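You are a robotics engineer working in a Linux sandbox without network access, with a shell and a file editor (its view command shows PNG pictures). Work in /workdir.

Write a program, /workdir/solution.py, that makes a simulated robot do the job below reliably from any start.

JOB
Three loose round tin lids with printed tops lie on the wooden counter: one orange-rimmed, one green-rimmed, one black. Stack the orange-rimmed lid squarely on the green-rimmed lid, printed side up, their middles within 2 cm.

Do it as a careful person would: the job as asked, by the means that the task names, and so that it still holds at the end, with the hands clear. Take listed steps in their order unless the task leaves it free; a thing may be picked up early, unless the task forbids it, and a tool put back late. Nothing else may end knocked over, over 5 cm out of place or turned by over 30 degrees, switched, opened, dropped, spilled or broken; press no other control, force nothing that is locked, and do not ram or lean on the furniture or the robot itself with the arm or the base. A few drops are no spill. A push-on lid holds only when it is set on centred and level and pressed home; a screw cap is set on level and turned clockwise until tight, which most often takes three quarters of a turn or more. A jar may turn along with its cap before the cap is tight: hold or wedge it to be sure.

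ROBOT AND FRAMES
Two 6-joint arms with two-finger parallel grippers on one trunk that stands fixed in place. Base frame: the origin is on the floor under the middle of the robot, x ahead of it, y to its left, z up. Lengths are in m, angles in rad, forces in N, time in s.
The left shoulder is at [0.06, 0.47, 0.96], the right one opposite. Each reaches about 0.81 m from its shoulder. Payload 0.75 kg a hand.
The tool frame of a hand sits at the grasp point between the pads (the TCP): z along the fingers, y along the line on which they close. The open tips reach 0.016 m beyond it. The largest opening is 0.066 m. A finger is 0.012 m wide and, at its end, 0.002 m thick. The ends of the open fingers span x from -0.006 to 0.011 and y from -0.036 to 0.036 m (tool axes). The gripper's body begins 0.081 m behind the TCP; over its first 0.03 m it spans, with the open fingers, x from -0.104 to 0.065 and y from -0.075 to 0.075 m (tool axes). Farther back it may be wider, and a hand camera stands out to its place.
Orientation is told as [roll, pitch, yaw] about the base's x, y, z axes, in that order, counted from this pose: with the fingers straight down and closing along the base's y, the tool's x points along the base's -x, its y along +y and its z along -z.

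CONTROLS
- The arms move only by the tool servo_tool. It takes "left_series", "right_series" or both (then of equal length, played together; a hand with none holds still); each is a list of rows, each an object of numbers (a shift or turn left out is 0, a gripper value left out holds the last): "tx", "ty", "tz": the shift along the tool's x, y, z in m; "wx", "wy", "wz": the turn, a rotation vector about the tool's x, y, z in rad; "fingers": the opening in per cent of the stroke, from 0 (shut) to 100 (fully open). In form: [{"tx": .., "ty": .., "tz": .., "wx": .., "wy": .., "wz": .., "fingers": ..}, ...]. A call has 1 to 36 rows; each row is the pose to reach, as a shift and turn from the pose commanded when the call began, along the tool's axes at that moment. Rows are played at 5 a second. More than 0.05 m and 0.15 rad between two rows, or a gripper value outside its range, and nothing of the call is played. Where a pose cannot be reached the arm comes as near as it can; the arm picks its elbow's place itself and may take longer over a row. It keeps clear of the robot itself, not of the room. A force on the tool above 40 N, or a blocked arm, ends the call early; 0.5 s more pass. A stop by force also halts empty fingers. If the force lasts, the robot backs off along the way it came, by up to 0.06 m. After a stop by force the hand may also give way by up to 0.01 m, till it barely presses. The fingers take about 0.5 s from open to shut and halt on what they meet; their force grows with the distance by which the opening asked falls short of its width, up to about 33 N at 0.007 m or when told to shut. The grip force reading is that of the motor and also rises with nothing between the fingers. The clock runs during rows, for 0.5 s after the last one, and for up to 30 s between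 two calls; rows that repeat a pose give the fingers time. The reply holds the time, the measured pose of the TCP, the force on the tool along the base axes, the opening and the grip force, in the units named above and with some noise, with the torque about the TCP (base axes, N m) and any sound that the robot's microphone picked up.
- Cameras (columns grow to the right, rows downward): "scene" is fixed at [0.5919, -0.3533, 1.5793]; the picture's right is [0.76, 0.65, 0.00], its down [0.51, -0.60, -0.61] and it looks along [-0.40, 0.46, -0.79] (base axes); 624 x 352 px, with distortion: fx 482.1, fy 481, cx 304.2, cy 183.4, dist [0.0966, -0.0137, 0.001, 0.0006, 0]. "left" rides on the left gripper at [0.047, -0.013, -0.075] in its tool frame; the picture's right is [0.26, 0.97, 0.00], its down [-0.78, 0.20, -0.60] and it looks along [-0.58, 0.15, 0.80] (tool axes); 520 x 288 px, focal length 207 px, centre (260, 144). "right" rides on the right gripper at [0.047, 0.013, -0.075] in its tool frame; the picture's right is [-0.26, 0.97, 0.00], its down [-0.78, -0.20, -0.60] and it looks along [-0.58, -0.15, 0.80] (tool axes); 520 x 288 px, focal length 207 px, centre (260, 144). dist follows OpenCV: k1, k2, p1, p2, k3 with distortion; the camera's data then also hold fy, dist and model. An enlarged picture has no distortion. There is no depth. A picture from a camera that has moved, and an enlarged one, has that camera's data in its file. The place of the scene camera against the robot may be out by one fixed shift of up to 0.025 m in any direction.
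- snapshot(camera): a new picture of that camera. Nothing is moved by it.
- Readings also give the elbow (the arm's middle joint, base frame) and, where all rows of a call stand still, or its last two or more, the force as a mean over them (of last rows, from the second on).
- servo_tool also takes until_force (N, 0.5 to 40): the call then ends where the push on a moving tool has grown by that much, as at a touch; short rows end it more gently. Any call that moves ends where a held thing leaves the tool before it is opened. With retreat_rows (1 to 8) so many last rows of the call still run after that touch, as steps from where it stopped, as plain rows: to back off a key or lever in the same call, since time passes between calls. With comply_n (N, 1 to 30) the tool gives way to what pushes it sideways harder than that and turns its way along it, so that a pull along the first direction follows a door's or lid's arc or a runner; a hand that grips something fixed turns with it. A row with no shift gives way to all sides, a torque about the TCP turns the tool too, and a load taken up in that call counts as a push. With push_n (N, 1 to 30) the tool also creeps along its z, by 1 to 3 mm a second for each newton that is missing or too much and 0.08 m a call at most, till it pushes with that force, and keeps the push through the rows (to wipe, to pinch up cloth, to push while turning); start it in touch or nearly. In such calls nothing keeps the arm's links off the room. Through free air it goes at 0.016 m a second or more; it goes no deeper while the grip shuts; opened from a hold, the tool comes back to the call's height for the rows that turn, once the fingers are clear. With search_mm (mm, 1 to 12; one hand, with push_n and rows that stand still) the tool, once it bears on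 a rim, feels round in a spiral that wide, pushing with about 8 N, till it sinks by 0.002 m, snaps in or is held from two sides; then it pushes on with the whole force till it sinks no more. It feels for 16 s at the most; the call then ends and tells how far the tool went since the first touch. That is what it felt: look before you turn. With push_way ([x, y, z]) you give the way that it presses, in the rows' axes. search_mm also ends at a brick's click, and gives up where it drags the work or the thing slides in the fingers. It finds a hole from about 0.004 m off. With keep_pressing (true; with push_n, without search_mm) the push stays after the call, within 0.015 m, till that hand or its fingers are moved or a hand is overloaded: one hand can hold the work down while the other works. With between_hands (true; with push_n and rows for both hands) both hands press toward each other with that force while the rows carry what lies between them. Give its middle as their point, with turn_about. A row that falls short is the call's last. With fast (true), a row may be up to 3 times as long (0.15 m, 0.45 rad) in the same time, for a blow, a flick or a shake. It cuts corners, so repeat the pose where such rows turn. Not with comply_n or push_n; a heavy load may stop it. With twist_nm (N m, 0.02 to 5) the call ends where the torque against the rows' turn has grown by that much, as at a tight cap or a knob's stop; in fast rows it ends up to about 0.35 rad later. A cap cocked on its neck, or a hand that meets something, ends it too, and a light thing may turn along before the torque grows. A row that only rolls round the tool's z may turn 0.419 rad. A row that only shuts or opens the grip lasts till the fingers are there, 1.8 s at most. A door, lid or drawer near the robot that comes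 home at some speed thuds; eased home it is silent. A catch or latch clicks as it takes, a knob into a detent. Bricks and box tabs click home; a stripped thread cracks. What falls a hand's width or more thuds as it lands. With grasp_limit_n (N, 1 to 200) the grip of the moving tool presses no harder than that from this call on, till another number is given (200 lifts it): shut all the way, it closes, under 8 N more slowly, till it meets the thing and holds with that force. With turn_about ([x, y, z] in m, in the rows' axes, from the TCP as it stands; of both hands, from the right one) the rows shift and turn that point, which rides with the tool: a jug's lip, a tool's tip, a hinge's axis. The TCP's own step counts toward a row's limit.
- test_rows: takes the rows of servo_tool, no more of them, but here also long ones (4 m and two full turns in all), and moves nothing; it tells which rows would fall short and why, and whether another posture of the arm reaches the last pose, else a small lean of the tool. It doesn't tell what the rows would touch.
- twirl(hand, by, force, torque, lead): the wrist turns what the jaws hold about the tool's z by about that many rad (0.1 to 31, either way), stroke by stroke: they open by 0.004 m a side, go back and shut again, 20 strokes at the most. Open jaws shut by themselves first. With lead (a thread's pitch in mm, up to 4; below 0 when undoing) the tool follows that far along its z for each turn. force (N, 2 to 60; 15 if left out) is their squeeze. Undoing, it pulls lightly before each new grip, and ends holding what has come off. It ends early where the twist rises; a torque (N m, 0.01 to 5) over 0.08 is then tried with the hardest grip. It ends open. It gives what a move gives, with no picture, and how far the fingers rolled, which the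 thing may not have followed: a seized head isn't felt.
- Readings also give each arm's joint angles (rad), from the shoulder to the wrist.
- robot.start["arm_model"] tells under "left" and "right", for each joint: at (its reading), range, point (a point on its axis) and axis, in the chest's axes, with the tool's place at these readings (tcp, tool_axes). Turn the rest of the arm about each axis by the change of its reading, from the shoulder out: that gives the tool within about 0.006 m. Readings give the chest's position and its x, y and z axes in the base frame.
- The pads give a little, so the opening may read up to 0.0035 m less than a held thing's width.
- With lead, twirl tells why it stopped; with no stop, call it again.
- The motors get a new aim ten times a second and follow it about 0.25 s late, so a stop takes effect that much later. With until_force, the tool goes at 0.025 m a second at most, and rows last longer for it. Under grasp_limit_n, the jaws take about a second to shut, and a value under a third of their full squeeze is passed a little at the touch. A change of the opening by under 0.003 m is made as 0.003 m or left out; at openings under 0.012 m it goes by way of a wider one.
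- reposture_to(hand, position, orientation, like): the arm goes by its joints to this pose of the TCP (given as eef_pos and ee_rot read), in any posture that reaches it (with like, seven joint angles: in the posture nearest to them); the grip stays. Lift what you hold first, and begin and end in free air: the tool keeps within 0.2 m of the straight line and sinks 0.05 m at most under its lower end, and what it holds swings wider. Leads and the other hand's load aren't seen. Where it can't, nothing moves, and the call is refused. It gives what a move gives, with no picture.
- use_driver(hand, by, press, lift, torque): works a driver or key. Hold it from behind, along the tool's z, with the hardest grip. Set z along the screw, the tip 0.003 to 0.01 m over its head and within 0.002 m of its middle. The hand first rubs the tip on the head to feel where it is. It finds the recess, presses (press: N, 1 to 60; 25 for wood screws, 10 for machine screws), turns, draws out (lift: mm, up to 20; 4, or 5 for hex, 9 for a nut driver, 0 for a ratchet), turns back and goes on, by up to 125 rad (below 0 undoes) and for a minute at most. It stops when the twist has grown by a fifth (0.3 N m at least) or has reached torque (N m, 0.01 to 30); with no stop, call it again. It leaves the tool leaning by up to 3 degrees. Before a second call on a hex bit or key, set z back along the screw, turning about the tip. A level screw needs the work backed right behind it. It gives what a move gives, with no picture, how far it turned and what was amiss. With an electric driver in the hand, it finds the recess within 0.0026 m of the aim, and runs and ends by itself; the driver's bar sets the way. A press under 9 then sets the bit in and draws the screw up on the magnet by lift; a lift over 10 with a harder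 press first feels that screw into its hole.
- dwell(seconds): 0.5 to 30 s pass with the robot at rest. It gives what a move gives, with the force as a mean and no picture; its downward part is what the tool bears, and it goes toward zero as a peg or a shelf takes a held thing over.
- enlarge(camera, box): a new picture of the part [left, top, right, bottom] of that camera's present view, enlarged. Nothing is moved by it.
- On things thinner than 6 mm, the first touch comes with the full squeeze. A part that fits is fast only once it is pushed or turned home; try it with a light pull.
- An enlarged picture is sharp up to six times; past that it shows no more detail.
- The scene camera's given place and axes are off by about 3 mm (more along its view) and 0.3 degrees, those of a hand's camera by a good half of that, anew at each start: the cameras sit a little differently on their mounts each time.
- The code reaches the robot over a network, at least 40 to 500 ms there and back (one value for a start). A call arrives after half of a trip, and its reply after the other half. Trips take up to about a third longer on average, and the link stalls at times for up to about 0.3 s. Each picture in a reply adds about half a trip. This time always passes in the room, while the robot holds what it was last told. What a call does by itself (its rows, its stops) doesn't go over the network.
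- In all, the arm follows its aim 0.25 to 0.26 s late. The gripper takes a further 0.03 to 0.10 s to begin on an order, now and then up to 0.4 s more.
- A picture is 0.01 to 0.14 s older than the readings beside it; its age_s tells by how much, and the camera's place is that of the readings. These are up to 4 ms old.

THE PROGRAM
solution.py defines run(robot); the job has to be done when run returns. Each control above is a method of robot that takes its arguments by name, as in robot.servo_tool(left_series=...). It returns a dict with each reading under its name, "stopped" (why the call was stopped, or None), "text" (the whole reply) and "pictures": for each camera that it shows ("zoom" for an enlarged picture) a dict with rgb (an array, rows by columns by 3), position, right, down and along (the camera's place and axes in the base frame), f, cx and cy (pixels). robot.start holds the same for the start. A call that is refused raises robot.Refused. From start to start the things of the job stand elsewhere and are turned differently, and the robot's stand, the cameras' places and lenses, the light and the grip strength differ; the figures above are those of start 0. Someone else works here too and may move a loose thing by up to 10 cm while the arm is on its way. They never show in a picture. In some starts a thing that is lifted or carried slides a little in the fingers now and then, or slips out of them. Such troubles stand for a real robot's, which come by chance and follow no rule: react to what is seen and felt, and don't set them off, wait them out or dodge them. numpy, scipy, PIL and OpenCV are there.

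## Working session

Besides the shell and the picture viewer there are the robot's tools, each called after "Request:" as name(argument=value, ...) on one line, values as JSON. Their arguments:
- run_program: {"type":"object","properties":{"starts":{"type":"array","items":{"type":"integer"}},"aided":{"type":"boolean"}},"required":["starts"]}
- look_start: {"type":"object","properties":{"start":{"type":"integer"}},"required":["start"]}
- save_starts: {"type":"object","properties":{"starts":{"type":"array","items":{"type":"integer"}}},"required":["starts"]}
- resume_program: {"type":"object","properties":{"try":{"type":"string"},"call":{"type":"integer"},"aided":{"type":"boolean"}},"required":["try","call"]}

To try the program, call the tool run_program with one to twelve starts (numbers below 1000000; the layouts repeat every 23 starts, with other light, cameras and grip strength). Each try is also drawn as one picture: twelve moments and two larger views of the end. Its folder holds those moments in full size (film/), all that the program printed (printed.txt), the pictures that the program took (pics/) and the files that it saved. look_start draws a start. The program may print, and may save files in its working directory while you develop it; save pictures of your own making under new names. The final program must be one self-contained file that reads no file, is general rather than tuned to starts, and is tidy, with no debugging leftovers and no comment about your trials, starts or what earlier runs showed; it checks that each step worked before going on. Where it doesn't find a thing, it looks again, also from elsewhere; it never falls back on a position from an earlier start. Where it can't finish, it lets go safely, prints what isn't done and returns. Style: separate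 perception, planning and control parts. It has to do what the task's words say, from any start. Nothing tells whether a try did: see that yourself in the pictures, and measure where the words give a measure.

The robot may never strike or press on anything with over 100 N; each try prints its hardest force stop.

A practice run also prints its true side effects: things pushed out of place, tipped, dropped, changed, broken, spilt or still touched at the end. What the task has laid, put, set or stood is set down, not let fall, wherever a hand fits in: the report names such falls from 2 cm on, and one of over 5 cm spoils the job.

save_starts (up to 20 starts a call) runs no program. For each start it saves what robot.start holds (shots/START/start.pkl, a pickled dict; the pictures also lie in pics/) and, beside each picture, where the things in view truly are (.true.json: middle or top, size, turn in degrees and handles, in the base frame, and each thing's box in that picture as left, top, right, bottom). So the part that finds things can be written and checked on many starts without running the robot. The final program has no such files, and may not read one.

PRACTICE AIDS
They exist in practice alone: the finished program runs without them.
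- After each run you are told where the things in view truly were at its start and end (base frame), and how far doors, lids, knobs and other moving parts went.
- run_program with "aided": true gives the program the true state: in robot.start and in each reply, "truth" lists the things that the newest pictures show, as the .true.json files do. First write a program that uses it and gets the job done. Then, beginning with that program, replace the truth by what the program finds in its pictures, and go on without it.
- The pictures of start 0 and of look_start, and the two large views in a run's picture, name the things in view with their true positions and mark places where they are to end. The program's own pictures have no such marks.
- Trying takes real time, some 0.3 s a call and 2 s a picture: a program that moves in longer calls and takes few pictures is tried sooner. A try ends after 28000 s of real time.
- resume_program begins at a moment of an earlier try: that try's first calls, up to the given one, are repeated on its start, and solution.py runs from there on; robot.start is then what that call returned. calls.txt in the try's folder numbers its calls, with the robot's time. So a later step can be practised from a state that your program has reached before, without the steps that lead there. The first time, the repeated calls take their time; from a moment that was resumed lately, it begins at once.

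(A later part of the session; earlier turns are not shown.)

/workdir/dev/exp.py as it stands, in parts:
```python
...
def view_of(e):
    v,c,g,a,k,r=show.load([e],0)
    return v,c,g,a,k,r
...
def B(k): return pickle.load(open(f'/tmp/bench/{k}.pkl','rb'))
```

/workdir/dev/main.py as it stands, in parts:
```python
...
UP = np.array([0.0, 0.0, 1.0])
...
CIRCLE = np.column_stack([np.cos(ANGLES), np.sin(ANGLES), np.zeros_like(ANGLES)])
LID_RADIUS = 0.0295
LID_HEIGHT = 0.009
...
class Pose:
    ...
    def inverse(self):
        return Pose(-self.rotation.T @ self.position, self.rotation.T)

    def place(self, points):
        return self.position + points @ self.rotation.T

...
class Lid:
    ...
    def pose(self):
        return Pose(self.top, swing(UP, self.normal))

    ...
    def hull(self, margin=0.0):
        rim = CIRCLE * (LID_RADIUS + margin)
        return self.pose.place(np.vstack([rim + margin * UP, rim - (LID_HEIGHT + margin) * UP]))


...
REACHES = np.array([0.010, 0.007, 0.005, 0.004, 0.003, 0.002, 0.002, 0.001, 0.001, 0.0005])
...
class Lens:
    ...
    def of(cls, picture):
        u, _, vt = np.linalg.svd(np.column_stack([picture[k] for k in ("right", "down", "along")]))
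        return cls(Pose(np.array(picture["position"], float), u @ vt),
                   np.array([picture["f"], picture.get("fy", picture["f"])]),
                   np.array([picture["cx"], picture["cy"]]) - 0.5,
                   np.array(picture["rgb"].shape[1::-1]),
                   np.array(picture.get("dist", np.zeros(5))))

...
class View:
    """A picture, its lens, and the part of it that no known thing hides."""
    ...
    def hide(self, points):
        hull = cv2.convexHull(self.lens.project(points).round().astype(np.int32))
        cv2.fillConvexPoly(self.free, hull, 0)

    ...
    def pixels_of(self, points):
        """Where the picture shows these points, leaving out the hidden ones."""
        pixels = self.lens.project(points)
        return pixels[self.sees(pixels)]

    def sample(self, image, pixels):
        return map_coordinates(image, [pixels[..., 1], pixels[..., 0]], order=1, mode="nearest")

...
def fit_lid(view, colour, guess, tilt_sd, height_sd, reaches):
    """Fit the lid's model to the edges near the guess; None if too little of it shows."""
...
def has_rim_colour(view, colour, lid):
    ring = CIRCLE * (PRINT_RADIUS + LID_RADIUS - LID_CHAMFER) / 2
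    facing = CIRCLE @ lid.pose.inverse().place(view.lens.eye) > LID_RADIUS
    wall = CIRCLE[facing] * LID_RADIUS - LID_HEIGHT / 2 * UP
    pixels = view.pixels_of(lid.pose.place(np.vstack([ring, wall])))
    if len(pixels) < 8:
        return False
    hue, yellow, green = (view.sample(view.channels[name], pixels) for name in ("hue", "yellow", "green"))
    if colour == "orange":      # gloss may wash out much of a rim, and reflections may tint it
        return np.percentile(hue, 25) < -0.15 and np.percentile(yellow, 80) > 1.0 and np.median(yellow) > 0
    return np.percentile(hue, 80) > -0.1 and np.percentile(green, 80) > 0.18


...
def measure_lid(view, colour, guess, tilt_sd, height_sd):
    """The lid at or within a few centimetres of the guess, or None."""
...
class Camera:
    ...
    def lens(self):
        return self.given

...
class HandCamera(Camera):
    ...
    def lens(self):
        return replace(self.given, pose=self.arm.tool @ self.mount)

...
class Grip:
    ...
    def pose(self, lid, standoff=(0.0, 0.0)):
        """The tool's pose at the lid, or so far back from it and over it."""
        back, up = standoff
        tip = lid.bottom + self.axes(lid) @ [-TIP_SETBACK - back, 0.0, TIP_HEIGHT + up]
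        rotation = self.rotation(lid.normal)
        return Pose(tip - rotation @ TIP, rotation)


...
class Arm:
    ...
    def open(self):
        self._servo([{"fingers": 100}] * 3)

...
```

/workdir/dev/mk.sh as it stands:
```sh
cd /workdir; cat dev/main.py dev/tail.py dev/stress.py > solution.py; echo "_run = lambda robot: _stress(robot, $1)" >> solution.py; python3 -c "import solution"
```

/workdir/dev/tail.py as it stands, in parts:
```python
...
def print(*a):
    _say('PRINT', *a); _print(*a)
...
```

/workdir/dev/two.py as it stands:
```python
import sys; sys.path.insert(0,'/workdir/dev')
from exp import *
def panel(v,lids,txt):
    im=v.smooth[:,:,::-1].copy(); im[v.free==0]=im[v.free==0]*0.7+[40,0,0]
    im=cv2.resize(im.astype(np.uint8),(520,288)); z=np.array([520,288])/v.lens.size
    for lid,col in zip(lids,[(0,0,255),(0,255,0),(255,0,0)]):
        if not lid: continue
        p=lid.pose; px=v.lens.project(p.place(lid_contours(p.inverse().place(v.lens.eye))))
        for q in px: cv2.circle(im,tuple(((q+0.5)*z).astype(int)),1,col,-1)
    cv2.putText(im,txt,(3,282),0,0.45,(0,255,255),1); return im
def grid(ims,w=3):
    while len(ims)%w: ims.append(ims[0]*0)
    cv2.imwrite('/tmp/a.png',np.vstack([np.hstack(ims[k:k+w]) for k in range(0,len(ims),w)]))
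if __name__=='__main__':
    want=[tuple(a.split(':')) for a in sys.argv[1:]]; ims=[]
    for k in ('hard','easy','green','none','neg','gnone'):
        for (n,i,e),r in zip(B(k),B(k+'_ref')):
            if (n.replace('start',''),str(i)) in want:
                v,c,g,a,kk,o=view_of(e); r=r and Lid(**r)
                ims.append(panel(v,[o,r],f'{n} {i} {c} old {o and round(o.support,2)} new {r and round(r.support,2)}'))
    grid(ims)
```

```bash
cd /workdir; sed -n 520,1041p dev/main.py
```

```text
    def level_by(self, lid):
        return self.align(lid, UP) if lid.is_flat and lid.support > 0.7 else lid

    def align(self, lid, normal):
        """Correct the hand's tilt by a lid whose true normal is known; gives the lid as it then appears."""
        before = self.arm.tool
        self.arm.tilt_error = self.arm.reading.rotation.T @ swing(lid.normal, normal) @ before.rotation
        return lid.carried_by(self.arm.tool @ before.inverse())

    def forget_level(self):
        self.levelled, self.arm.tilt_error = False, np.eye(3)


# ----------------------------------------------------------------------------------------------
# Planning
# ----------------------------------------------------------------------------------------------

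TIP_HEIGHT = 0.002      # of the fingertips over the lid's underside
TIP_SETBACK = 0.003     # of the fingertips short of the lid's middle
CARRY_GAP = 0.020       # between the carried lid and the top of a lying one
LOOK_STANDOFF = (0.08, 0.10)
LEANS = np.radians(np.arange(30, 52, 3))
SWIVELS = np.radians(np.arange(-60, 61, 15))
MAX_STRETCH = 0.99
WELL_CENTRED = 0.010
CHANGE_OF_ARMS = 0.15   # its cost, as that of so much more lean


class Chain:
    """Kinematics of one arm."""

    def __init__(self, start, side):
        model = start["arm_model"][side]
        chest = Pose(np.array(start["chest position"]), np.array(start["chest axes"]).T)
        self.moving = [k for k, (low, high) in enumerate(model["range"]) if high > low]
        self.zero = np.array(model["at"])
        self.points = chest.place(np.array(model["point"])[self.moving])
        self.axes = unit(np.array(model["axis"])[self.moving] @ chest.rotation.T)
        self.tool = chest @ Pose(np.array(model["tcp"]), turn(rotvec_of(np.array(model["tool_axes"]).T)))
        self.shoulder, elbow, _, wrist = self.points[1:5]
        self.length = np.linalg.norm(elbow - self.shoulder) + np.linalg.norm(wrist - elbow)
        self.wrist = self.tool.inverse().place(wrist)

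    def joints_of(self, readings):
        """The angles of the moving joints, counted from the model's."""
        return (readings - self.zero)[self.moving]

    def forward(self, joints):
        """The tool's pose and Jacobian."""
        moved, points, axes = Pose(np.zeros(3), np.eye(3)), [], []
        for point, axis, angle in zip(self.points, self.axes, joints):
            points.append(moved.place(point))
            axes.append(moved.rotation @ axis)
            rotation = turn(axis * angle)
            moved = moved @ Pose(point - rotation @ point, rotation)
        tool = moved @ self.tool
        return tool, np.vstack([np.cross(axes, tool.position - points).T, np.transpose(axes)])

    def solve(self, goal, joints):
        for _ in range(40):
            tool, jacobian = self.forward(joints)
            miss = np.r_[goal.position - tool.position, rotvec_of(goal.rotation @ tool.rotation.T)]
            if np.abs(miss).max() < 1e-5:
                break
            joints = joints + np.linalg.solve(jacobian.T @ jacobian + 1e-3 * np.eye(6), jacobian.T @ miss)
        return joints

    def stretch(self, pose):
        """The share of the arm's full length that a pose takes."""
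        return np.linalg.norm(pose.place(self.wrist) - self.shoulder) / self.length

    def heading_to(self, point):
        return np.arctan2(point[1] - self.shoulder[1], point[0] - self.shoulder[0])


@dataclass
class Grip:
    """How a hand takes a lid: it leans outward along the heading, with a finger at either side."""
    heading: float
    lean: float

    def rotation(self, normal=UP):
        leaning = Rotation.from_euler("yz", [-self.lean, self.heading]).as_matrix()
        return swing(UP, normal) @ leaning @ FINGERS_DOWN

    def axes(self, lid):
        """Columns: ahead, to the left and up, in the lid's plane."""
        return lid.pose.rotation @ turn(self.heading * UP)

    def pose(self, lid, standoff=(0.0, 0.0)):
        """The tool's pose at the lid, or so far back from it and over it."""
        back, up = standoff
        tip = lid.bottom + self.axes(lid) @ [-TIP_SETBACK - back, 0.0, TIP_HEIGHT + up]
        rotation = self.rotation(lid.normal)
        return Pose(tip - rotation @ TIP, rotation)


def lid_on(lid, gap=0.0):
    return Lid(lid.top + (LID_HEIGHT + gap) * UP, UP)


def is_stacked(orange, green):
    offset = orange.bottom - green.top
    return np.linalg.norm(offset[:2]) < WELL_CENTRED and abs(offset[2]) < 0.7 * LID_HEIGHT and orange.is_flat


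def is_between_fingers(lid):
    """Whether a lid, given in the tool's axes, lies where the fingers can hold it."""
    tip = lid.pose.inverse().place(TIP)
    return np.linalg.norm(tip[:2]) < 0.025 and -0.025 < tip[2] < 0.002


def points_under_fingers(grip, lid, clutter):
    ahead, left, _ = ((clutter - lid.bottom) @ grip.axes(lid)).T
    return np.sum((ahead > -0.022) & (ahead < 0.012) & (np.abs(left) < 0.046))


@dataclass(order=True)
class Plan:
    overreach: float
    cost: float
    grip: Grip = field(compare=False)


def plan_grip(chain, source, target, failed_headings, clutter=np.empty((0, 3))):
    """One arm's best plan for taking the source lid and setting it on the target."""
    def rated(swivel, lean):
        grip = Grip(chain.heading_to(source.top) + swivel, lean)
        setting = Grip(chain.heading_to(target.top), lean).pose(lid_on(target, CARRY_GAP))
        stretch = max(chain.stretch(grip.pose(source)), chain.stretch(setting))
        repeats = sum(max(1 - abs(heading - grip.heading) / 0.8, 0) for heading in failed_headings)
        cost = (lean + 0.5 * abs(swivel) + 0.3 * stretch + 8 * max(stretch - 0.955, 0)
                + 0.1 * points_under_fingers(grip, source, clutter) + 0.6 * repeats)
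        return Plan(max(stretch - MAX_STRETCH, 0), cost, grip)

    return min(rated(swivel, lean) for swivel in SWIVELS for lean in LEANS)


def setting_pose(chain, grip, held, target, gap):
    """The tool's pose that has the held lid (tool axes) over the target, as level as the arm can."""
    upright = replace(grip, heading=chain.heading_to(target.top)).rotation()
    levelling = rotvec_of(swing(upright @ held.normal, UP))
    for share in (1.0, 0.75, 0.5, 0.25, 0.0):
        rotation = turn(share * levelling) @ upright
        droop = LID_RADIUS * np.sin(angle_between(rotation @ held.normal, UP))
        pose = Pose(target.top + (gap + droop) * UP - rotation @ held.bottom, rotation)
        lean = angle_between(rotation[:, 2], -UP)
        if chain.stretch(pose) < MAX_STRETCH + 0.005 and lean < LEANS[-1] + 0.05:
            return pose
    return None


def hover_pose(chain, lid, swivel):
    """A pose with a good view of the lid; it lies farther back where the arm is too short."""
    facing = Grip(chain.heading_to(lid.top) + swivel, LEANS[0])
    pose = facing.pose(replace(lid, normal=UP), LOOK_STANDOFF)
    shortfall = max(chain.stretch(pose) - 0.96, 0) * chain.length
    return pose.shifted(shortfall * unit(chain.shoulder - pose.place(chain.wrist)))


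def lookout_poses(chain):
    """High poses from which a hand's camera sweeps the space ahead of its shoulder."""
    inward = -np.sign(chain.shoulder[1])
    for heading in inward * np.radians([45, 15, -15]):
        position = chain.shoulder + 0.42 * level_direction(heading) + 0.16 * UP
        yield Pose(position, Grip(heading, np.radians(10)).rotation())


# ----------------------------------------------------------------------------------------------
# Control
# ----------------------------------------------------------------------------------------------

ROW_TIME = 0.2
TRAVEL_SPEED, CARRY_SPEED, FINE_SPEED = 0.12, 0.06, 0.02
GRIP_FORCE = 20
ATTEMPTS = 8
# Stations on the way to the lid: standoff (back, up), and the miss allowed there (ahead, left, up).
APPROACH = [((0.025, 0.045), (0.010, 0.010, 0.010)), ((0.011, 0.020), (0.005, 0.003, 0.005)),
            ((0.005, 0.009), (0.004, 0.0015, 0.004)), ((0.0, 0.0), (0.003, 0.003, 0.0018))]
# Stations over the green lid: the gap, the sideways miss allowed there, and the speed.
DESCENT = [(CARRY_GAP, 0.006, CARRY_SPEED), (0.008, 0.003, FINE_SPEED)]


def joint_play(reach):
    """How far each joint's aim can move back before friction lets go; the shoulder's grows with its load."""
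    return np.array([0.003, 0.06 * reach, 0.009, 0.003, 0.007, 0.003])


class Setback(Exception):
    """A step did not work out."""


class Arm:
    """Moves one arm by its readings, making up for the friction of its joints."""

    def __init__(self, robot, side):
        self.robot, self.side = robot, side
        self.chain = Chain(robot.start, side)
        self.tilt_error = np.eye(3)
        self._take_reply(robot.start)
        self.aim = self.joints      # the joint angles last commanded
        self.ways = np.zeros(6)     # the way in which each joint last turned

    @property
    def tool(self):
        return Pose(self.reading.position, self.reading.rotation @ self.tilt_error)

    def _take_reply(self, reply):
        rotation = Rotation.from_euler("xyz", reply[f"{self.side}_ee_rot"]).as_matrix() @ FINGERS_DOWN
        self.reading = Pose(np.array(reply[f"{self.side}_eef_pos"]), rotation)
        self.joints = self.chain.solve(self.reading, self.chain.joints_of(reply[f"{self.side}_joint angles"]))
        self.opening = reply[f"{self.side}_width"]

    def _servo(self, rows, **options):
        try:
            reply = self.robot.servo_tool(**{f"{self.side}_series": rows}, **options)
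        except self.robot.Refused as refusal:
            raise Setback(f"a move was refused ({refusal})") from refusal
        self._take_reply(reply)
        if reply["stopped"]:
            self.aim, self.ways = self.joints, np.zeros(6)
            raise Setback(f"the {self.side} arm was stopped ({reply['stopped']})")

    def _play(self, pose):
        return joint_play(np.linalg.norm((pose.position - self.chain.shoulder)[:2]))

    def _glide(self, goal, speed):
        """One call toward the goal, along a straight line."""
        start = self.reading
        shift, twist = goal.position - start.position, rotvec_of(goal.rotation @ start.rotation.T)
        needed = 1.5 * max(np.linalg.norm(shift) / (speed * ROW_TIME), np.linalg.norm(twist) / 0.08, 1)
        count = min(int(np.ceil(needed)), 35)
        progress = np.linspace(0, 1, count + 1)[1:]
        joints = turning_point = self.joints
        bias = self.aim - joints - self.ways * self._play(start) / 2
        rows, origin, ways = [], self.chain.forward(self.aim)[0].inverse(), self.ways
        for share in progress ** 2 * (3 - 2 * progress) * min(count / needed, 1):
            waypoint = Pose(start.position + share * shift, turn(share * twist) @ start.rotation)
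            joints = self.chain.solve(waypoint, joints)
            going = np.abs(joints - turning_point) > 0.0012
            ways = np.where(going, np.sign(joints - turning_point), ways)
            turning_point = np.where(going, joints, turning_point)
            aim = joints + bias + ways * self._play(waypoint) / 2
            row = origin @ self.chain.forward(aim)[0]
            values = np.r_[row.position, rotvec_of(row.rotation)].tolist()
            rows.append(dict(zip(("tx", "ty", "tz", "wx", "wy", "wz"), values)))
        self._servo(rows + rows[-1:])
        self.aim, self.ways = aim, ways

    def move(self, goal, speed, tolerance=0.005, tries=4):
        goal = Pose(goal.position, goal.rotation @ self.tilt_error.T)
        if self.chain.stretch(goal) > 1.005:
            raise Setback(f"the {self.side} arm does not reach that far")
        for _ in range(tries):
            self._glide(goal, speed)
            if np.linalg.norm(goal.position - self.reading.position) < tolerance:
                break

    def open(self):
        self._servo([{"fingers": 100}] * 3)

    def shut(self):
        self._servo([{"fingers": 0}] * 4, grasp_limit_n=GRIP_FORCE)

    def park(self):
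        place = self.chain.shoulder * [1, 0.85, 1] + [0.22, 0.0, 0.18]
        self.move(Pose(place, FINGERS_DOWN), TRAVEL_SPEED, tolerance=0.03)


class Job:
    """Looks, picks and sets down, and starts over until it sees the lids stacked."""

    def __init__(self, robot):
        self.arms = {side: Arm(robot, side) for side in ("left", "right")}
        self.cameras = {side: HandCamera(robot, arm) for side, arm in self.arms.items()}
        self.scene = Camera(robot, "scene")
        self.failures = []                  # side, heading and the lid's place of each pick that failed
        self.lids = {}                      # where each lid was last seen lying, by colour
        self.lost = {"orange", "green"}
        self.side = self.grip = None        # of the working hand
        self.held = None                    # the orange lid in the tool's axes, while it is held
        self.low = False                    # whether the working hand is down among the lids

    @property
    def arm(self):
        return self.arms[self.side]

    @property
    def camera(self):
        return self.cameras[self.side]

    def run(self):
        for attempts_left in range(ATTEMPTS, -1, -1):
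            try:
                self.let_go()
                if self.lost:
                    self.find_lost_lids()
                    self.choose_arm()
                self.survey()
                if is_stacked(self.lids["orange"], self.lids["green"]):
                    print("Done: the orange lid lies squarely on the green one.")
                    return
                if attempts_left:
                    if self.choose_arm():
                        self.survey()
                    self.choose_grip()
                    self.pick_up()
                    self.set_on_green()
            except Setback as setback:
                print(f"Setback: {setback}.")
        print("Not done: the orange lid is not seen stacked squarely on the green one.")

    def note(self, *args):
        pass

    # Looking

    def look_for(self, colours, camera):
        """Search for these lids from one viewpoint; tells which of them stay unseen."""
        seen = {}
        for colour in ("orange", "green") if "green" in colours else ("orange",):
            lid = camera.search(colour, self.lids.get(colour), behind=seen.get("orange"))
            if lid:
                seen[colour] = lid
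        self.lids.update(seen)
        return set(colours) - set(seen)

    def viewpoints(self):
        """Cameras to search with; the arms are moved between them."""
        yield self.scene
        for arm in self.arms.values():
            arm.park()
        yield self.scene
        for side, arm in self.arms.items():
            for pose in lookout_poses(arm.chain):
                arm.move(pose, TRAVEL_SPEED, tolerance=0.03)
                yield self.cameras[side]
            arm.park()

    def find_lost_lids(self):
        viewpoints = self.viewpoints()
        while self.lost:
            camera = next(viewpoints, None)
            if not camera:
                raise Setback(f"found no {' and no '.join(sorted(self.lost))} lid")
            self.lost = self.look_for(self.lost, camera)

    def hover(self, colour, swivel=0.0):
        """Bring the working hand to where it has a good view of that lid, the other one out of its way."""
        lid = self.lids[colour]
        for arm in self.arms.values():
            if arm is not self.arm and np.linalg.norm(lid.top - arm.reading.position) < 0.45:
                arm.park()
        self.arm.move(hover_pose(self.arm.chain, lid, swivel), TRAVEL_SPEED, tolerance=0.015)

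    def survey(self, colours=("green", "orange")):
        """Measure these lids with the working hand's camera, from as many sides as it takes."""
        unseen = set(colours)
        for swivel, colour in product((0.0, 0.7, -0.7), colours):
            self.hover(colour, swivel)
            self.camera.calibrate()
            unseen = self.look_for(unseen, self.camera)
            if not unseen:
                self.note("survey", self.lids["orange"].bottom - self.lids["green"].top)
                return
        self.lost = unseen
        self.camera.forget_level()
        raise Setback(f"lost sight of the {' and the '.join(sorted(unseen))} lid")

    # Choosing

    def plan(self, side, **options):
        orange = self.lids["orange"]
        failed_headings = [heading for failed_side, heading, place in self.failures
                           if failed_side == side and np.linalg.norm(place - orange.top) < 0.02]
        return plan_grip(self.arms[side].chain, orange, self.lids["green"], failed_headings, **options)

    def choose_arm(self):
        """Choose the working hand; tells whether it is another one than before."""
        plans, before = {side: self.plan(side) for side in self.arms}, self.side
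        if before:
            plans[before].cost -= CHANGE_OF_ARMS
        self.side = min(plans, key=plans.get)
        return self.side != before

    def choose_grip(self):
        self.survey(["orange"])
        plan = self.plan(self.side, clutter=clutter_around(self.camera.whole(), self.lids["orange"]))
        if plan.overreach:
            raise Setback(f"the {self.side} arm does not reach both lids")
        self.grip = plan.grip

    # Picking up

    def pick_up(self):
        arm = self.arm
        arm.move(self.grip.pose(self.lids["orange"], LOOK_STANDOFF), TRAVEL_SPEED, tolerance=0.015)
        self.low = True
        try:
            for standoff, allowed in APPROACH:
                self.approach(standoff, np.array(allowed))
            self.held = self.lids["orange"].carried_by(arm.tool.inverse())
            arm.shut()
            self.check_width()
        except Setback:
            self.failures.append((self.side, self.grip.heading, self.lids["orange"].top))
            raise
        rise = self.lids["green"].top[2] + CARRY_GAP - self.lids["orange"].bottom[2]
        arm.move(arm.tool.shifted(rise * UP), CARRY_SPEED)
        self.look_at_held()

    def approach(self, standoff, allowed):
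        """Steer the open fingers to a station on the way to the orange lid, by sight."""
        arm, grip, lid = self.arm, self.grip, self.lids["orange"]
        goal, held_up = grip.pose(lid, standoff), 0.0
        for _ in range(7):
            arm.move(goal, CARRY_SPEED if standoff[1] > 0.03 else FINE_SPEED, tries=1)
            seen = measure_lid(self.camera.close_up([lid]), "orange", lid, tilt_sd=0.1, height_sd=0.02)
            if not seen or np.linalg.norm(seen.top - lid.top) > 0.02 + standoff[1] / 2:
                raise Setback("the orange lid is not seen where it was")
            lid = self.lids["orange"] = self.camera.level_by(seen)
            axes = grip.axes(lid)
            miss = (grip.pose(lid, standoff).place(TIP) - arm.tool.place(TIP)) @ axes
            self.note("approach", standoff, miss)
            if (np.abs(miss) < allowed).all():
                return
            held_up = held_up - miss[2] if miss[2] < -allowed[2] else 0.0
            if held_up > 0.02:      # more than friction explains: a finger rests on something
                break
            goal = arm.tool.shifted(axes @ np.where(np.abs(miss) > allowed / 2, miss, 0))
        raise Setback("the fingers did not get beside the orange lid")

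    def check_width(self):
        if not 2 * LID_RADIUS - 0.012 < self.arm.opening < 2 * LID_RADIUS + 0.003:
            self.held = None
            raise Setback("the orange lid is not in the fingers")

    def look_at_held(self):
        """Measure the held lid anew; gives it, and the view of what lies under it."""
        self.check_width()
        expected = self.held.carried_by(self.arm.tool)
        view = self.camera.close_up([expected, self.lids["green"]], margin=0.015)
        orange = measure_lid(view, "orange", expected, tilt_sd=0.3, height_sd=0.02)
        if not orange:
            raise Setback("the held lid can't be made out")
        self.held = orange.carried_by(self.arm.tool.inverse())
        if not is_between_fingers(self.held):
            self.held = None
            raise Setback("the orange lid has slipped out")
        view.hide(orange.hull(0.0005))
        return orange, view

    # Setting down

    def carry(self, target, gap, speed=CARRY_SPEED, **options):
        pose = setting_pose(self.arm.chain, self.grip, self.held, target, gap)
        if not pose:
            raise Setback("this grip does not reach the green lid")
        self.arm.move(pose, speed, **options)

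    def carry_back(self):
        """Bring the held lid over the place where it lay, and give that place."""
        origin = Lid(self.lids["orange"].bottom, UP)
        self.carry(origin, self.lids["green"].top[2] + CARRY_GAP - origin.top[2])
        return origin

    def find_green_again(self):
        """Look around from under the hand, here and back where the held lid was taken."""
        for go in (lambda: self.carry(self.lids["green"], CARRY_GAP), self.carry_back):
            go()
            green = self.camera.search("green", self.lids["green"], behind=self.look_at_held()[0])
            if green:
                return green
        raise Setback("the green lid is no longer where it was")

    def set_on_green(self):
        station = 0
        for _ in range(16):
            gap, allowed, speed = DESCENT[station]
            self.carry(self.lids["green"], gap, speed, tries=1)
            orange, view = self.look_at_held()
            green = measure_lid(view, "green", replace(self.lids["green"], normal=UP),
                                tilt_sd=0.02, height_sd=0.004)
            self.lids["green"] = green or self.find_green_again()
            miss = orange.bottom - self.lids["green"].top - gap * UP
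            self.note("set", gap, miss, self.held.bottom, self.held.normal)
            if not green or np.linalg.norm(miss[:2]) > 0.015:
                station = 0
            elif np.linalg.norm(miss[:2]) < allowed and abs(miss[2]) < 0.007:
                station += 1
                if station == len(DESCENT):
                    return self.set_down(green)
        raise Setback("the held lid did not get over the green one")

    def set_down(self, support):
        self.carry(support, -0.0015, FINE_SPEED, tolerance=0.003, tries=2)
        self.note("down", self.held.carried_by(self.arm.tool).bottom - support.top)
        if self.held.carried_by(self.arm.tool).bottom[2] > support.top[2] + 0.012:
            raise Setback("something keeps the held lid from going down")
        self.lids["orange"], self.held = lid_on(support), None

    def let_go(self):
        """Put back what the hand still holds, open it and take it clear of the lids."""
        if not self.low:
            return
        arm = self.arm
        with suppress(Setback):
            if self.held:
                self.look_at_held()
        with suppress(Setback):
            if self.held:
                self.set_down(self.carry_back())
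        self.held = None
        arm.open()
        back = -unit(arm.tool.rotation[:, 2] * [1, 1, 0])
        arm.move(arm.tool.shifted(0.008 * back + 0.02 * UP), FINE_SPEED)
        arm.move(arm.tool.shifted(0.06 * back + 0.075 * UP), CARRY_SPEED, tolerance=0.015)
        self.low = False


def run(robot):
    Job(robot).run()
```

```bash
cd /workdir; cat > /tmp/t8.py <<'EOF'
import sys,json; sys.path.insert(0,'/workdir/dev')
from two import *
def load(run,n):
    p=json.load(open(f'/workdir/runs/{run}/pics/{n}.json')); p['rgb']=cv2.imread(f'/workdir/runs/{run}/pics/{n}.png')[...,::-1]
    return View(Lens.of(p),p['rgb'])
for n in ('046_zoom','051_zoom','056_zoom','061_zoom'):
    v=load('018_start1013',n); o=measure_lid(v,'orange',Lid(np.array([0.448,-0.045,0.92]),UP),0.1,0.02)
    if not o: print(n,'no orange'); continue
    v.hide(o.hull(0.0005)); g0=Lid(o.bottom,o.normal); lid=M.fit_lid(v,'green',g0,0.02,0.02,M.REACHES[4:])
    C=M.CIRCLE
    facing = C @ lid.pose.inverse().place(v.lens.eye) > M.LID_RADIUS
    for sh in (0.25,0.4,0.5,0.65,0.8):
        wall = C[facing] * M.LID_RADIUS - M.LID_HEIGHT *sh * UP
        px=v.pixels_of(lid.pose.place(wall))
        if len(px):
            hue,yellow,green=(v.sample(v.channels[k],px) for k in ('hue','yellow','green'))
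            print(n,sh,len(px),np.percentile(hue,80).round(2),np.percentile(green,80).round(2), [int(np.median(v.sample(v.smooth[...,k],px))) for k in range(3)])
        else: print(n,sh,0)
EOF
python3 /tmp/t8.py
```

```text
046_zoom 0.25 0
046_zoom 0.4 0
046_zoom 0.5 0
046_zoom 0.65 26 0.24 0.97 [35, 45, 19]
046_zoom 0.8 35 0.29 0.97 [37, 44, 21]
051_zoom 0.25 0
051_zoom 0.4 0
051_zoom 0.5 0
051_zoom 0.65 25 0.23 0.93 [34, 42, 17]
051_zoom 0.8 35 0.27 0.98 [34, 41, 17]
056_zoom 0.25 0
056_zoom 0.4 0
056_zoom 0.5 0
056_zoom 0.65 25 0.24 0.92 [39, 50, 23]
056_zoom 0.8 34 0.26 0.95 [40, 49, 22]
061_zoom 0.25 0
061_zoom 0.4 0
061_zoom 0.5 0
061_zoom 0.65 23 0.2 0.92 [38, 47, 20]
061_zoom 0.8 35 0.27 0.99 [40, 48, 20]
```

```bash
cd /workdir; python3 - <<'EOF'
s=open('dev/main.py').read()
old="""    wall = CIRCLE[facing] * LID_RADIUS - LID_HEIGHT / 2 * UP
    pixels = view.pixels_of(lid.pose.place(np.vstack([ring, wall])))
"""
new="""    wall = [CIRCLE[facing] * LID_RADIUS - share * LID_HEIGHT * UP for share in (0.4, 0.75)]
    pixels = view.pixels_of(lid.pose.place(np.vstack([ring, *wall])))
"""
assert old in s
open('dev/main.py','w').write(s.replace(old,new))
EOF
python3 /tmp/t7.py; W=300 timeout 560 python3 dev/bench.py green gbright gdark stack stackdark stackbright gnone
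```

```text
046_zoom 0.96 (np.float64(1.0), array([-2.1,  1.9, -0.3])) (np.float64(1.0), np.True_, array([-2.5,  2.3,  0.4]))
051_zoom 0.95 (np.float64(1.0), array([-1.6,  1.5, -1.1])) (np.float64(1.0), np.True_, array([-1.6,  1.5, -1.1]))
056_zoom 0.95 (np.float64(1.0), array([-2. ,  1.8, -0.4])) (np.float64(1.0), np.True_, array([-2. ,  1.8, -0.4]))
061_zoom 0.95 (np.float64(1.0), array([-2.2,  2. , -0.1])) (np.float64(1.0), np.True_, array([-2.2,  2. , -0.1]))
green found 118 of 122 support [0.7  0.72 0.89 0.95] time 0.13      off 4 missed 4 009_112:67 missed (0.71); 009_112:118 missed (0.66); 009_112:124 missed (0.65); 009_112:154 off 8.5 (0.70 vs 0.83); 009_112:171 missed (0.68); 014_222:35 off 7.1 (0.82 vs 1.00); 015_224:41 off 3.1 (0.97 vs 0.98); 015_225:133 off 2.7 (1.00 vs 1.00)
gbright found 89 of 99 support [0.68 0.7  0.85 0.94] time 0.16      off 4 missed 10 009_112:50 off 2.7 (0.76 vs 0.91); 009_112:108 off 4.4 (0.79 vs 0.89); 009_114:113 missed (0.91); 010_112:54 missed (0.95); 012_120:110 missed (0.96); 012_120:111 missed (0.86); 014_222:35 off 7.0 (0.82 vs 1.00); 015_216:18 missed (0.97); 015_224:41 missed (0.98); 015_225:5 missed (0.97); 015_225:52
gdark found 98 of 99 support [0.7  0.75 0.81 0.85] time 0.30      off 13 missed 1 009_112:50 off 2.8 (0.86 vs 0.91); 009_112:91 off 5.1 (0.90 vs 1.00); 009_112:108 off 4.0 (0.87 vs 0.89); 009_114:49 off 2.5 (0.81 vs 1.00); 010_121:27 missed (1.00); 012_212:64 off 4.4 (0.80 vs 1.00); 012_212:123 off 4.8 (0.79 vs 0.98); 012_213:93 off 3.0 (0.79 vs 0.98); 014_219:33 off 5.8 (0.87 vs
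stack found 36 of 36 support [0.93 0.94 0.95 1.  ] time 0.02      off 0 missed 0 
stackdark found 36 of 36 support [0.71 0.72 0.77 0.81] time 0.31      off 13 missed 0 011_201:15 off 4.0 (0.72 vs 1.00); 011_204:15 off 3.1 (0.90 vs 1.00); 011_206:15 off 2.4 (0.85 vs 1.00); 011_209:15 off 9.3 (0.85 vs 0.97); 011_210:15 off 2.2 (0.78 vs 1.00); 016_111:129 off 2.7 (0.81 vs 1.00); 016_111:162 off 5.5 (0.78 vs 0.95); 016_217:129 off 3.1 (0.85 vs 1.00); 016_217:160 off 4
stackbright found 36 of 36 support [0.92 0.93 0.97 1.  ] time 0.01      off 0 missed 0 
gnone found 8 of 195 support [0.67 0.67 0.68 0.78] time 0.29      off 4 missed 6 009_112:89 missed (0.65); 009_112:133 missed (0.73); 009_112:149 missed (0.63); 009_112:175 off 20.9 (0.68 vs 0.57); 009_112:230 missed (0.63); 009_112:291 off 4.2 (0.69 vs 0.54); 009_112:300 off 4.1 (0.76 vs 0.89); 009_112:322 off 7.8 (0.80 vs 0.87); 015_225:159 missed (0.66); 015_225:161 missed (0
```

```bash
cd /workdir; W=300 timeout 570 python3 dev/bench.py hard none neg negbright real
```

```text
hard found 171 of 177 support [0.68 0.78 0.85 0.9 ] time 0.22      off 1 missed 2 009_112:156 off 9.7 (0.68 vs 0.63); 009_113:94 missed (0.76); 009_113:116 missed (0.69)
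none found 30 of 118 support [0.83 0.83 0.87 0.91] time 0.30      off 2 missed 11 009_113:103 missed (0.67); 009_113:104 missed (0.70); 009_113:112 missed (0.65); 009_113:113 missed (0.63); 009_113:121 missed (0.62); 009_113:122 missed (0.67); 009_113:124 missed (0.74); 009_113:128 missed (0.62); 015_225:101 missed (0.90); 015_225:148 off 2.4 (0.87 vs 0.73); 015_225:154 off 11.9 
neg found 0 of 209 support [0. 0. 0. 0.] time 0.31      off 0 missed 0 
negbright found 0 of 70 support [0. 0. 0. 0.] time 0.28      off 0 missed 0 
real found 12 of 12 support [0.64 0.73 0.9  0.94] time 0.15      off 0 missed 0 
```

```bash
cd /workdir; cat > /tmp/t9.py <<'EOF'
import sys; sys.path.insert(0,'/workdir/dev')
from exp import *
from ref import args
from two import panel, grid
S=B('gbright'); R=B('gbright_ref'); O=B('gbright_new')
ims=[]
for (n,i,e),r,o in zip(S,R,O):
    if o or not r: continue
    v,c,g,a,k,rr=view_of(e)
    ref=M.Lid(r['top'],r['normal'])
    f=M.fit_lid(v,'green',ref,0.02,0.004,M.REACHES[4:])
    lid=f or ref
    C=M.CIRCLE
    ring = C * (M.PRINT_RADIUS + M.LID_RADIUS - M.LID_CHAMFER) / 2
    facing = C @ lid.pose.inverse().place(v.lens.eye) > M.LID_RADIUS
    wall=[C[facing] * M.LID_RADIUS - s * M.LID_HEIGHT * M.UP for s in (0.4, 0.75)]
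    px=v.pixels_of(lid.pose.place(np.vstack([ring,*wall])))
    hue,yellow,green=(v.sample(v.channels[k],px) for k in ('hue','yellow','green'))
    print(n,i,f and round(f.support,2),len(px),np.percentile(hue,80).round(2),np.percentile(green,80).round(2),np.percentile(green,95).round(2))
    ims.append(panel(v,[lid],f'{n}:{i}'))
grid(ims[:12],3)
EOF
python3 /tmp/t9.py
```

```text
009_start114 113 0.57 111 0.2 0.79 0.91
010_start112 54 0.51 172 0.22 0.98 1.16
012_start120 110 0.51 168 0.1 0.9 1.07
012_start120 111 0.62 157 0.15 0.51 0.55
015_start216 18 0.55 180 0.0 0.82 1.2
015_start224 41 0.7 32 0.06 0.54 0.6
015_start225 5 0.63 180 0.2 0.56 0.67
015_start225 52 0.58 180 0.18 0.57 0.68
015_start226 171 0.64 182 0.1 0.63 0.79
015_start226 189 0.54 114 0.02 0.69 0.91
```

```bash
cd /workdir; cp dev/main.py dev/main_v5.py; bash dev/mk.sh '["press","blind","half","move_o","drop","by_black","half","move_g"]'; echo "ATTEMPTS = 4" >> solution.py; tail -3 solution.py
```

```text
_print = lambda *a: None
_run = lambda robot: _stress(robot, ["press","blind","half","move_o","drop","by_black","half","move_g"])
ATTEMPTS = 4
```

Request:
run_program(starts=[1019,1013,225], aided=true)

```text
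start 1019: the program ran to its end; ended at 993 s after 676 calls; force stops 0; side effects: tin18/cap was pushed out of place; picture: runs/020_start1019/film.png
truly, at the start (base frame, m): tin lid middle [0.52, -0.053, 0.904], turned 0.0 degrees; tin lid middle [0.45, -0.133, 0.904], turned 0.0 degrees; heart sticker pack middle [0.54, -0.365, 0.909], turned 90.0 degrees; customer tray middle [0.54, -0.38, 0.91], turned 0.0 degrees; fish sticker pack middle [0.54, -0.465, 0.909], turned 90.0 degrees; tin lid middle [0.6, -0.173, 0.904], turned 0.0 degrees; card reader power switch middle [0.77, -0.21, 0.95], turned to 70.0 degrees (shut 0.0, open 70.0)
truly, at the end (base frame, m): tin lid middle [0.487, -0.169, 0.913], turned -34.0 degrees; tin lid middle [0.486, -0.17, 0.904], turned -5.0 degrees; tin lid middle [0.6, -0.173, 0.904], turned 0.0 degrees; heart sticker pack middle [0.54, -0.365, 0.909], turned 90.0 degrees; customer tray middle [0.54, -0.38, 0.91], turned 0.0 degrees; card reader power switch middle [0.77, -0.21, 0.95], turned to 70.0 degrees (shut 0.0, open 70.0); card reader middle [0.77, -0.16, 0.917], turned 0.0 degrees; squishy toy middle [0.75, 0.009, 0.926]; gift card middle [0.78, -0.4, 0.9], turned 8.0 degrees
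truly, parts that move: card reader power switch turns from 0 (shut) to 70 (open) degrees: 70 at the start, 70 to 70 on the way, 70 at the end; rolls drawer slides from 0 (shut) to 475 (open) mm: 0 at the start, 0 to 0 on the way, 0 at the end

start 1013: the program ran to its end; ended at 853 s after 689 calls; force stops 0; side effects: none; picture: runs/020_start1013/film.png
truly, at the start (base frame, m): tin lid middle [0.52, 0.033, 0.904], turned 0.0 degrees; tin lid middle [0.45, -0.047, 0.904], turned 0.0 degrees; heart sticker pack middle [0.54, -0.315, 0.909], turned 90.0 degrees; customer tray middle [0.54, -0.33, 0.91], turned 0.0 degrees; tin lid middle [0.6, -0.087, 0.904], turned 0.0 degrees; fish sticker pack middle [0.54, -0.415, 0.909], turned 90.0 degrees
truly, at the end (base frame, m): tin lid middle [0.467, -0.026, 0.913], turned 130.0 degrees; tin lid middle [0.469, -0.026, 0.904], turned -3.0 degrees; tin lid middle [0.604, -0.089, 0.904], turned 2.0 degrees; heart sticker pack middle [0.54, -0.323, 0.909], turned 90.0 degrees; customer tray middle [0.541, -0.339, 0.91], turned 0.0 degrees; card reader power switch middle [0.77, -0.16, 0.95], turned to 70.0 degrees (shut 0.0, open 70.0); card reader middle [0.77, -0.11, 0.917], turned 0.0 degrees; fish sticker pack middle [0.54, -0.423, 0.909], turned 90.0 degrees; squishy toy middle [0.75, 0.059, 0.926]
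truly, parts that move: card reader power switch turns from 0 (shut) to 70 (open) degrees: 70 at the start, 70 to 70 on the way, 70 at the end; rolls drawer slides from 0 (shut) to 475 (open) mm: 0 at the start, 0 to 0 on the way, 0 at the end

start 225: the program ran to its end; ended at 808 s after 603 calls; force stops 0; side effects: tin18/cap was pushed out of place; picture: runs/020_start225/film.png
truly, at the start (base frame, m): tin lid middle [0.52, -0.043, 0.904], turned 0.0 degrees; tin lid middle [0.45, -0.123, 0.904], turned 0.0 degrees; heart sticker pack middle [0.54, -0.365, 0.909], turned 90.0 degrees; customer tray middle [0.54, -0.38, 0.91], turned 0.0 degrees; tin lid middle [0.6, -0.163, 0.904], turned 0.0 degrees; fish sticker pack middle [0.54, -0.465, 0.909], turned 90.0 degrees; card reader power switch middle [0.77, -0.21, 0.95], turned to 70.0 degrees (shut 0.0, open 70.0); card reader middle [0.77, -0.16, 0.917], turned 0.0 degrees
truly, at the end (base frame, m): tin lid middle [0.483, -0.05, 0.913], turned -24.0 degrees; tin lid middle [0.483, -0.051, 0.904], turned 3.0 degrees; tin lid middle [0.6, -0.163, 0.904], turned 0.0 degrees; heart sticker pack middle [0.54, -0.365, 0.909], turned 90.0 degrees; customer tray middle [0.54, -0.38, 0.91], turned 0.0 degrees; squishy toy middle [0.75, 0.009, 0.926]; card reader middle [0.77, -0.16, 0.917], turned 0.0 degrees; card reader power switch middle [0.77, -0.21, 0.95], turned to 70.0 degrees (shut 0.0, open 70.0); fish sticker pack middle [0.54, -0.465, 0.909], turned 90.0 degrees
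truly, parts that move: card reader power switch turns from 0 (shut) to 70 (open) degrees: 70 at the start, 70 to 70 on the way, 70 at the end; rolls drawer slides from 0 (shut) to 475 (open) mm: 0 at the start, 0 to 0 on the way, 0 at the end
```

```bash
cd /workdir; grep -hE "=== RESULT|SETUP|STOPPED" runs/020_*/trace.txt | tr -s ' ' | cut -c1-280
```

```text
=== RESULT press from [70. 80. 0.] tilt 0 to [-1. 0. 9.] green moved [0. 0.] | ['the fingers did not get beside the', 'Done: the orange lid lies squarely']
=== RESULT blind from [ 61. -93. 0.] tilt 0 to [-3. -4. 9.] green moved [-1. 0.] | ['Done: the orange lid lies squarely']
=== RESULT half d 0.048 from [29. 35. 6.] tilt 11 to [1. 0. 9.] green moved [0. 1.] | ['Done: the orange lid lies squarely']
=== RESULT move_o stale [528.6 -89.9 905.7] now [544.7 -27.1 906.2] from [96. 19. 0.] tilt 0 to [0. 0. 9.] green moved [0. 1.] | ['the orange lid is not seen where i', 'Done: the orange lid lies squarely']
=== RESULT drop share 0.60 from [118. 26. 0.] tilt 0 to [-1. 1. 9.] green moved [-2. 0.] | ['the orange lid is not in the finge', 'Done: the orange lid lies squarely']
=== RESULT by_black d 0.064 from [100. -14. 0.] tilt 0 to [-2. -1. 9.] green moved [1. 0.] | ['Done: the orange lid lies squarely']
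=== RESULT half d 0.029 from [33. -5. 7.] tilt 12 to [1. 1. 9.] green moved [0. 0.] | ['Done: the orange lid lies squarely']
=== RESULT move_g stale [450.1 -46.7 906.2] now [468.5 -24.8 906.1] from [ 85. -19. 0.] tilt 0 to [-2. 0. 9.] green moved [0. 0.] | ['the green lid is no longer where i', 'Done: the orange lid lies squarely']
=== RESULT press from [70. 80. 0.] tilt 0 to [1. 1. 9.] green moved [0. 0.] | ['the fingers did not get beside the', 'Done: the orange lid lies squarely']
=== RESULT blind from [109. 21. 0.] tilt 0 to [0. 1. 9.] green moved [0. 0.] | ['Done: the orange lid lies squarely']
=== RESULT half d 0.028 from [26. 13. 7.] tilt 13 to [0. 0. 9.] green moved [0. 0.] | ['Done: the orange lid lies squarely']
=== RESULT move_o stale [547.4 -85. 907.2] now [595.9 -93.2 908.1] from [143. 38. 0.] tilt 0 to [1. 0. 9.] green moved [0. 0.] | ['the orange lid is not seen where i', 'Done: the orange lid lies squarely']
=== RESULT drop share 0.52 from [91. 58. 0.] tilt 0 to [-1. 1. 9.] green moved [0. 0.] | ['the orange lid is not in the finge', 'Done: the orange lid lies squarely']
=== RESULT by_black d 0.063 from [166. 27. 0.] tilt 0 to [0. 1. 9.] green moved [1. 0.] | ['Done: the orange lid lies squarely']
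=== RESULT half d 0.042 from [42. 16. 6.] tilt 11 to [1. 0. 9.] green moved [0. 1.] | ['Done: the orange lid lies squarely']
=== RESULT move_g stale [ 447.3 -134. 908.4] now [ 485.5 -172.5 907.8] from [71. 82. 0.] tilt 0 to [1. 1. 9.] green moved [0. 0.] | ['Done: the orange lid lies squarely']
=== RESULT press from [70. 80. 0.] tilt 0 to [0. 1. 9.] green moved [0. 0.] | ['the fingers did not get beside the', 'Done: the orange lid lies squarely']
=== RESULT blind from [86. 52. 0.] tilt 0 to [ 1. -1. 9.] green moved [0. 0.] | ['Done: the orange lid lies squarely']
=== RESULT half d 0.036 from [-10. 37. 6.] tilt 11 to [1. 1. 9.] green moved [-1. -1.] | ['Done: the orange lid lies squarely']
=== RESULT move_o stale [505.5 -46. 908.8] now [540.5 -44.7 909.5] from [90. 80. 0.] tilt 0 to [0. 0. 9.] green moved [0. 0.] | ['Done: the orange lid lies squarely']
=== RESULT drop share 0.68 from [ 80. -28. 0.] tilt 0 to [2. 1. 9.] green moved [-1. -1.] | ['the orange lid is not in the finge', 'Done: the orange lid lies squarely']
 setupSTOPPED stopped in row 7 (right hand): the held thing left the tool; the commanded pose is now the measured one
SETUP FAILED by_black the right arm was stopped (stopped in row 7 (right hand): the held thing left the tool; the commanded pose is now the measured one)
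=== RESULT half d 0.031 from [ 20. -23. 7.] tilt 13 to [1. 0. 9.] green moved [-1. 0.] | ['Done: the orange lid lies squarely']
=== RESULT move_g stale [ 450.8 -124.5 909.1] now [484.1 -52.6 910. ] from [ 52. -98. 0.] tilt 0 to [0. 1. 9.] green moved [0. 0.] | ['Done: the orange lid lies squarely']
```

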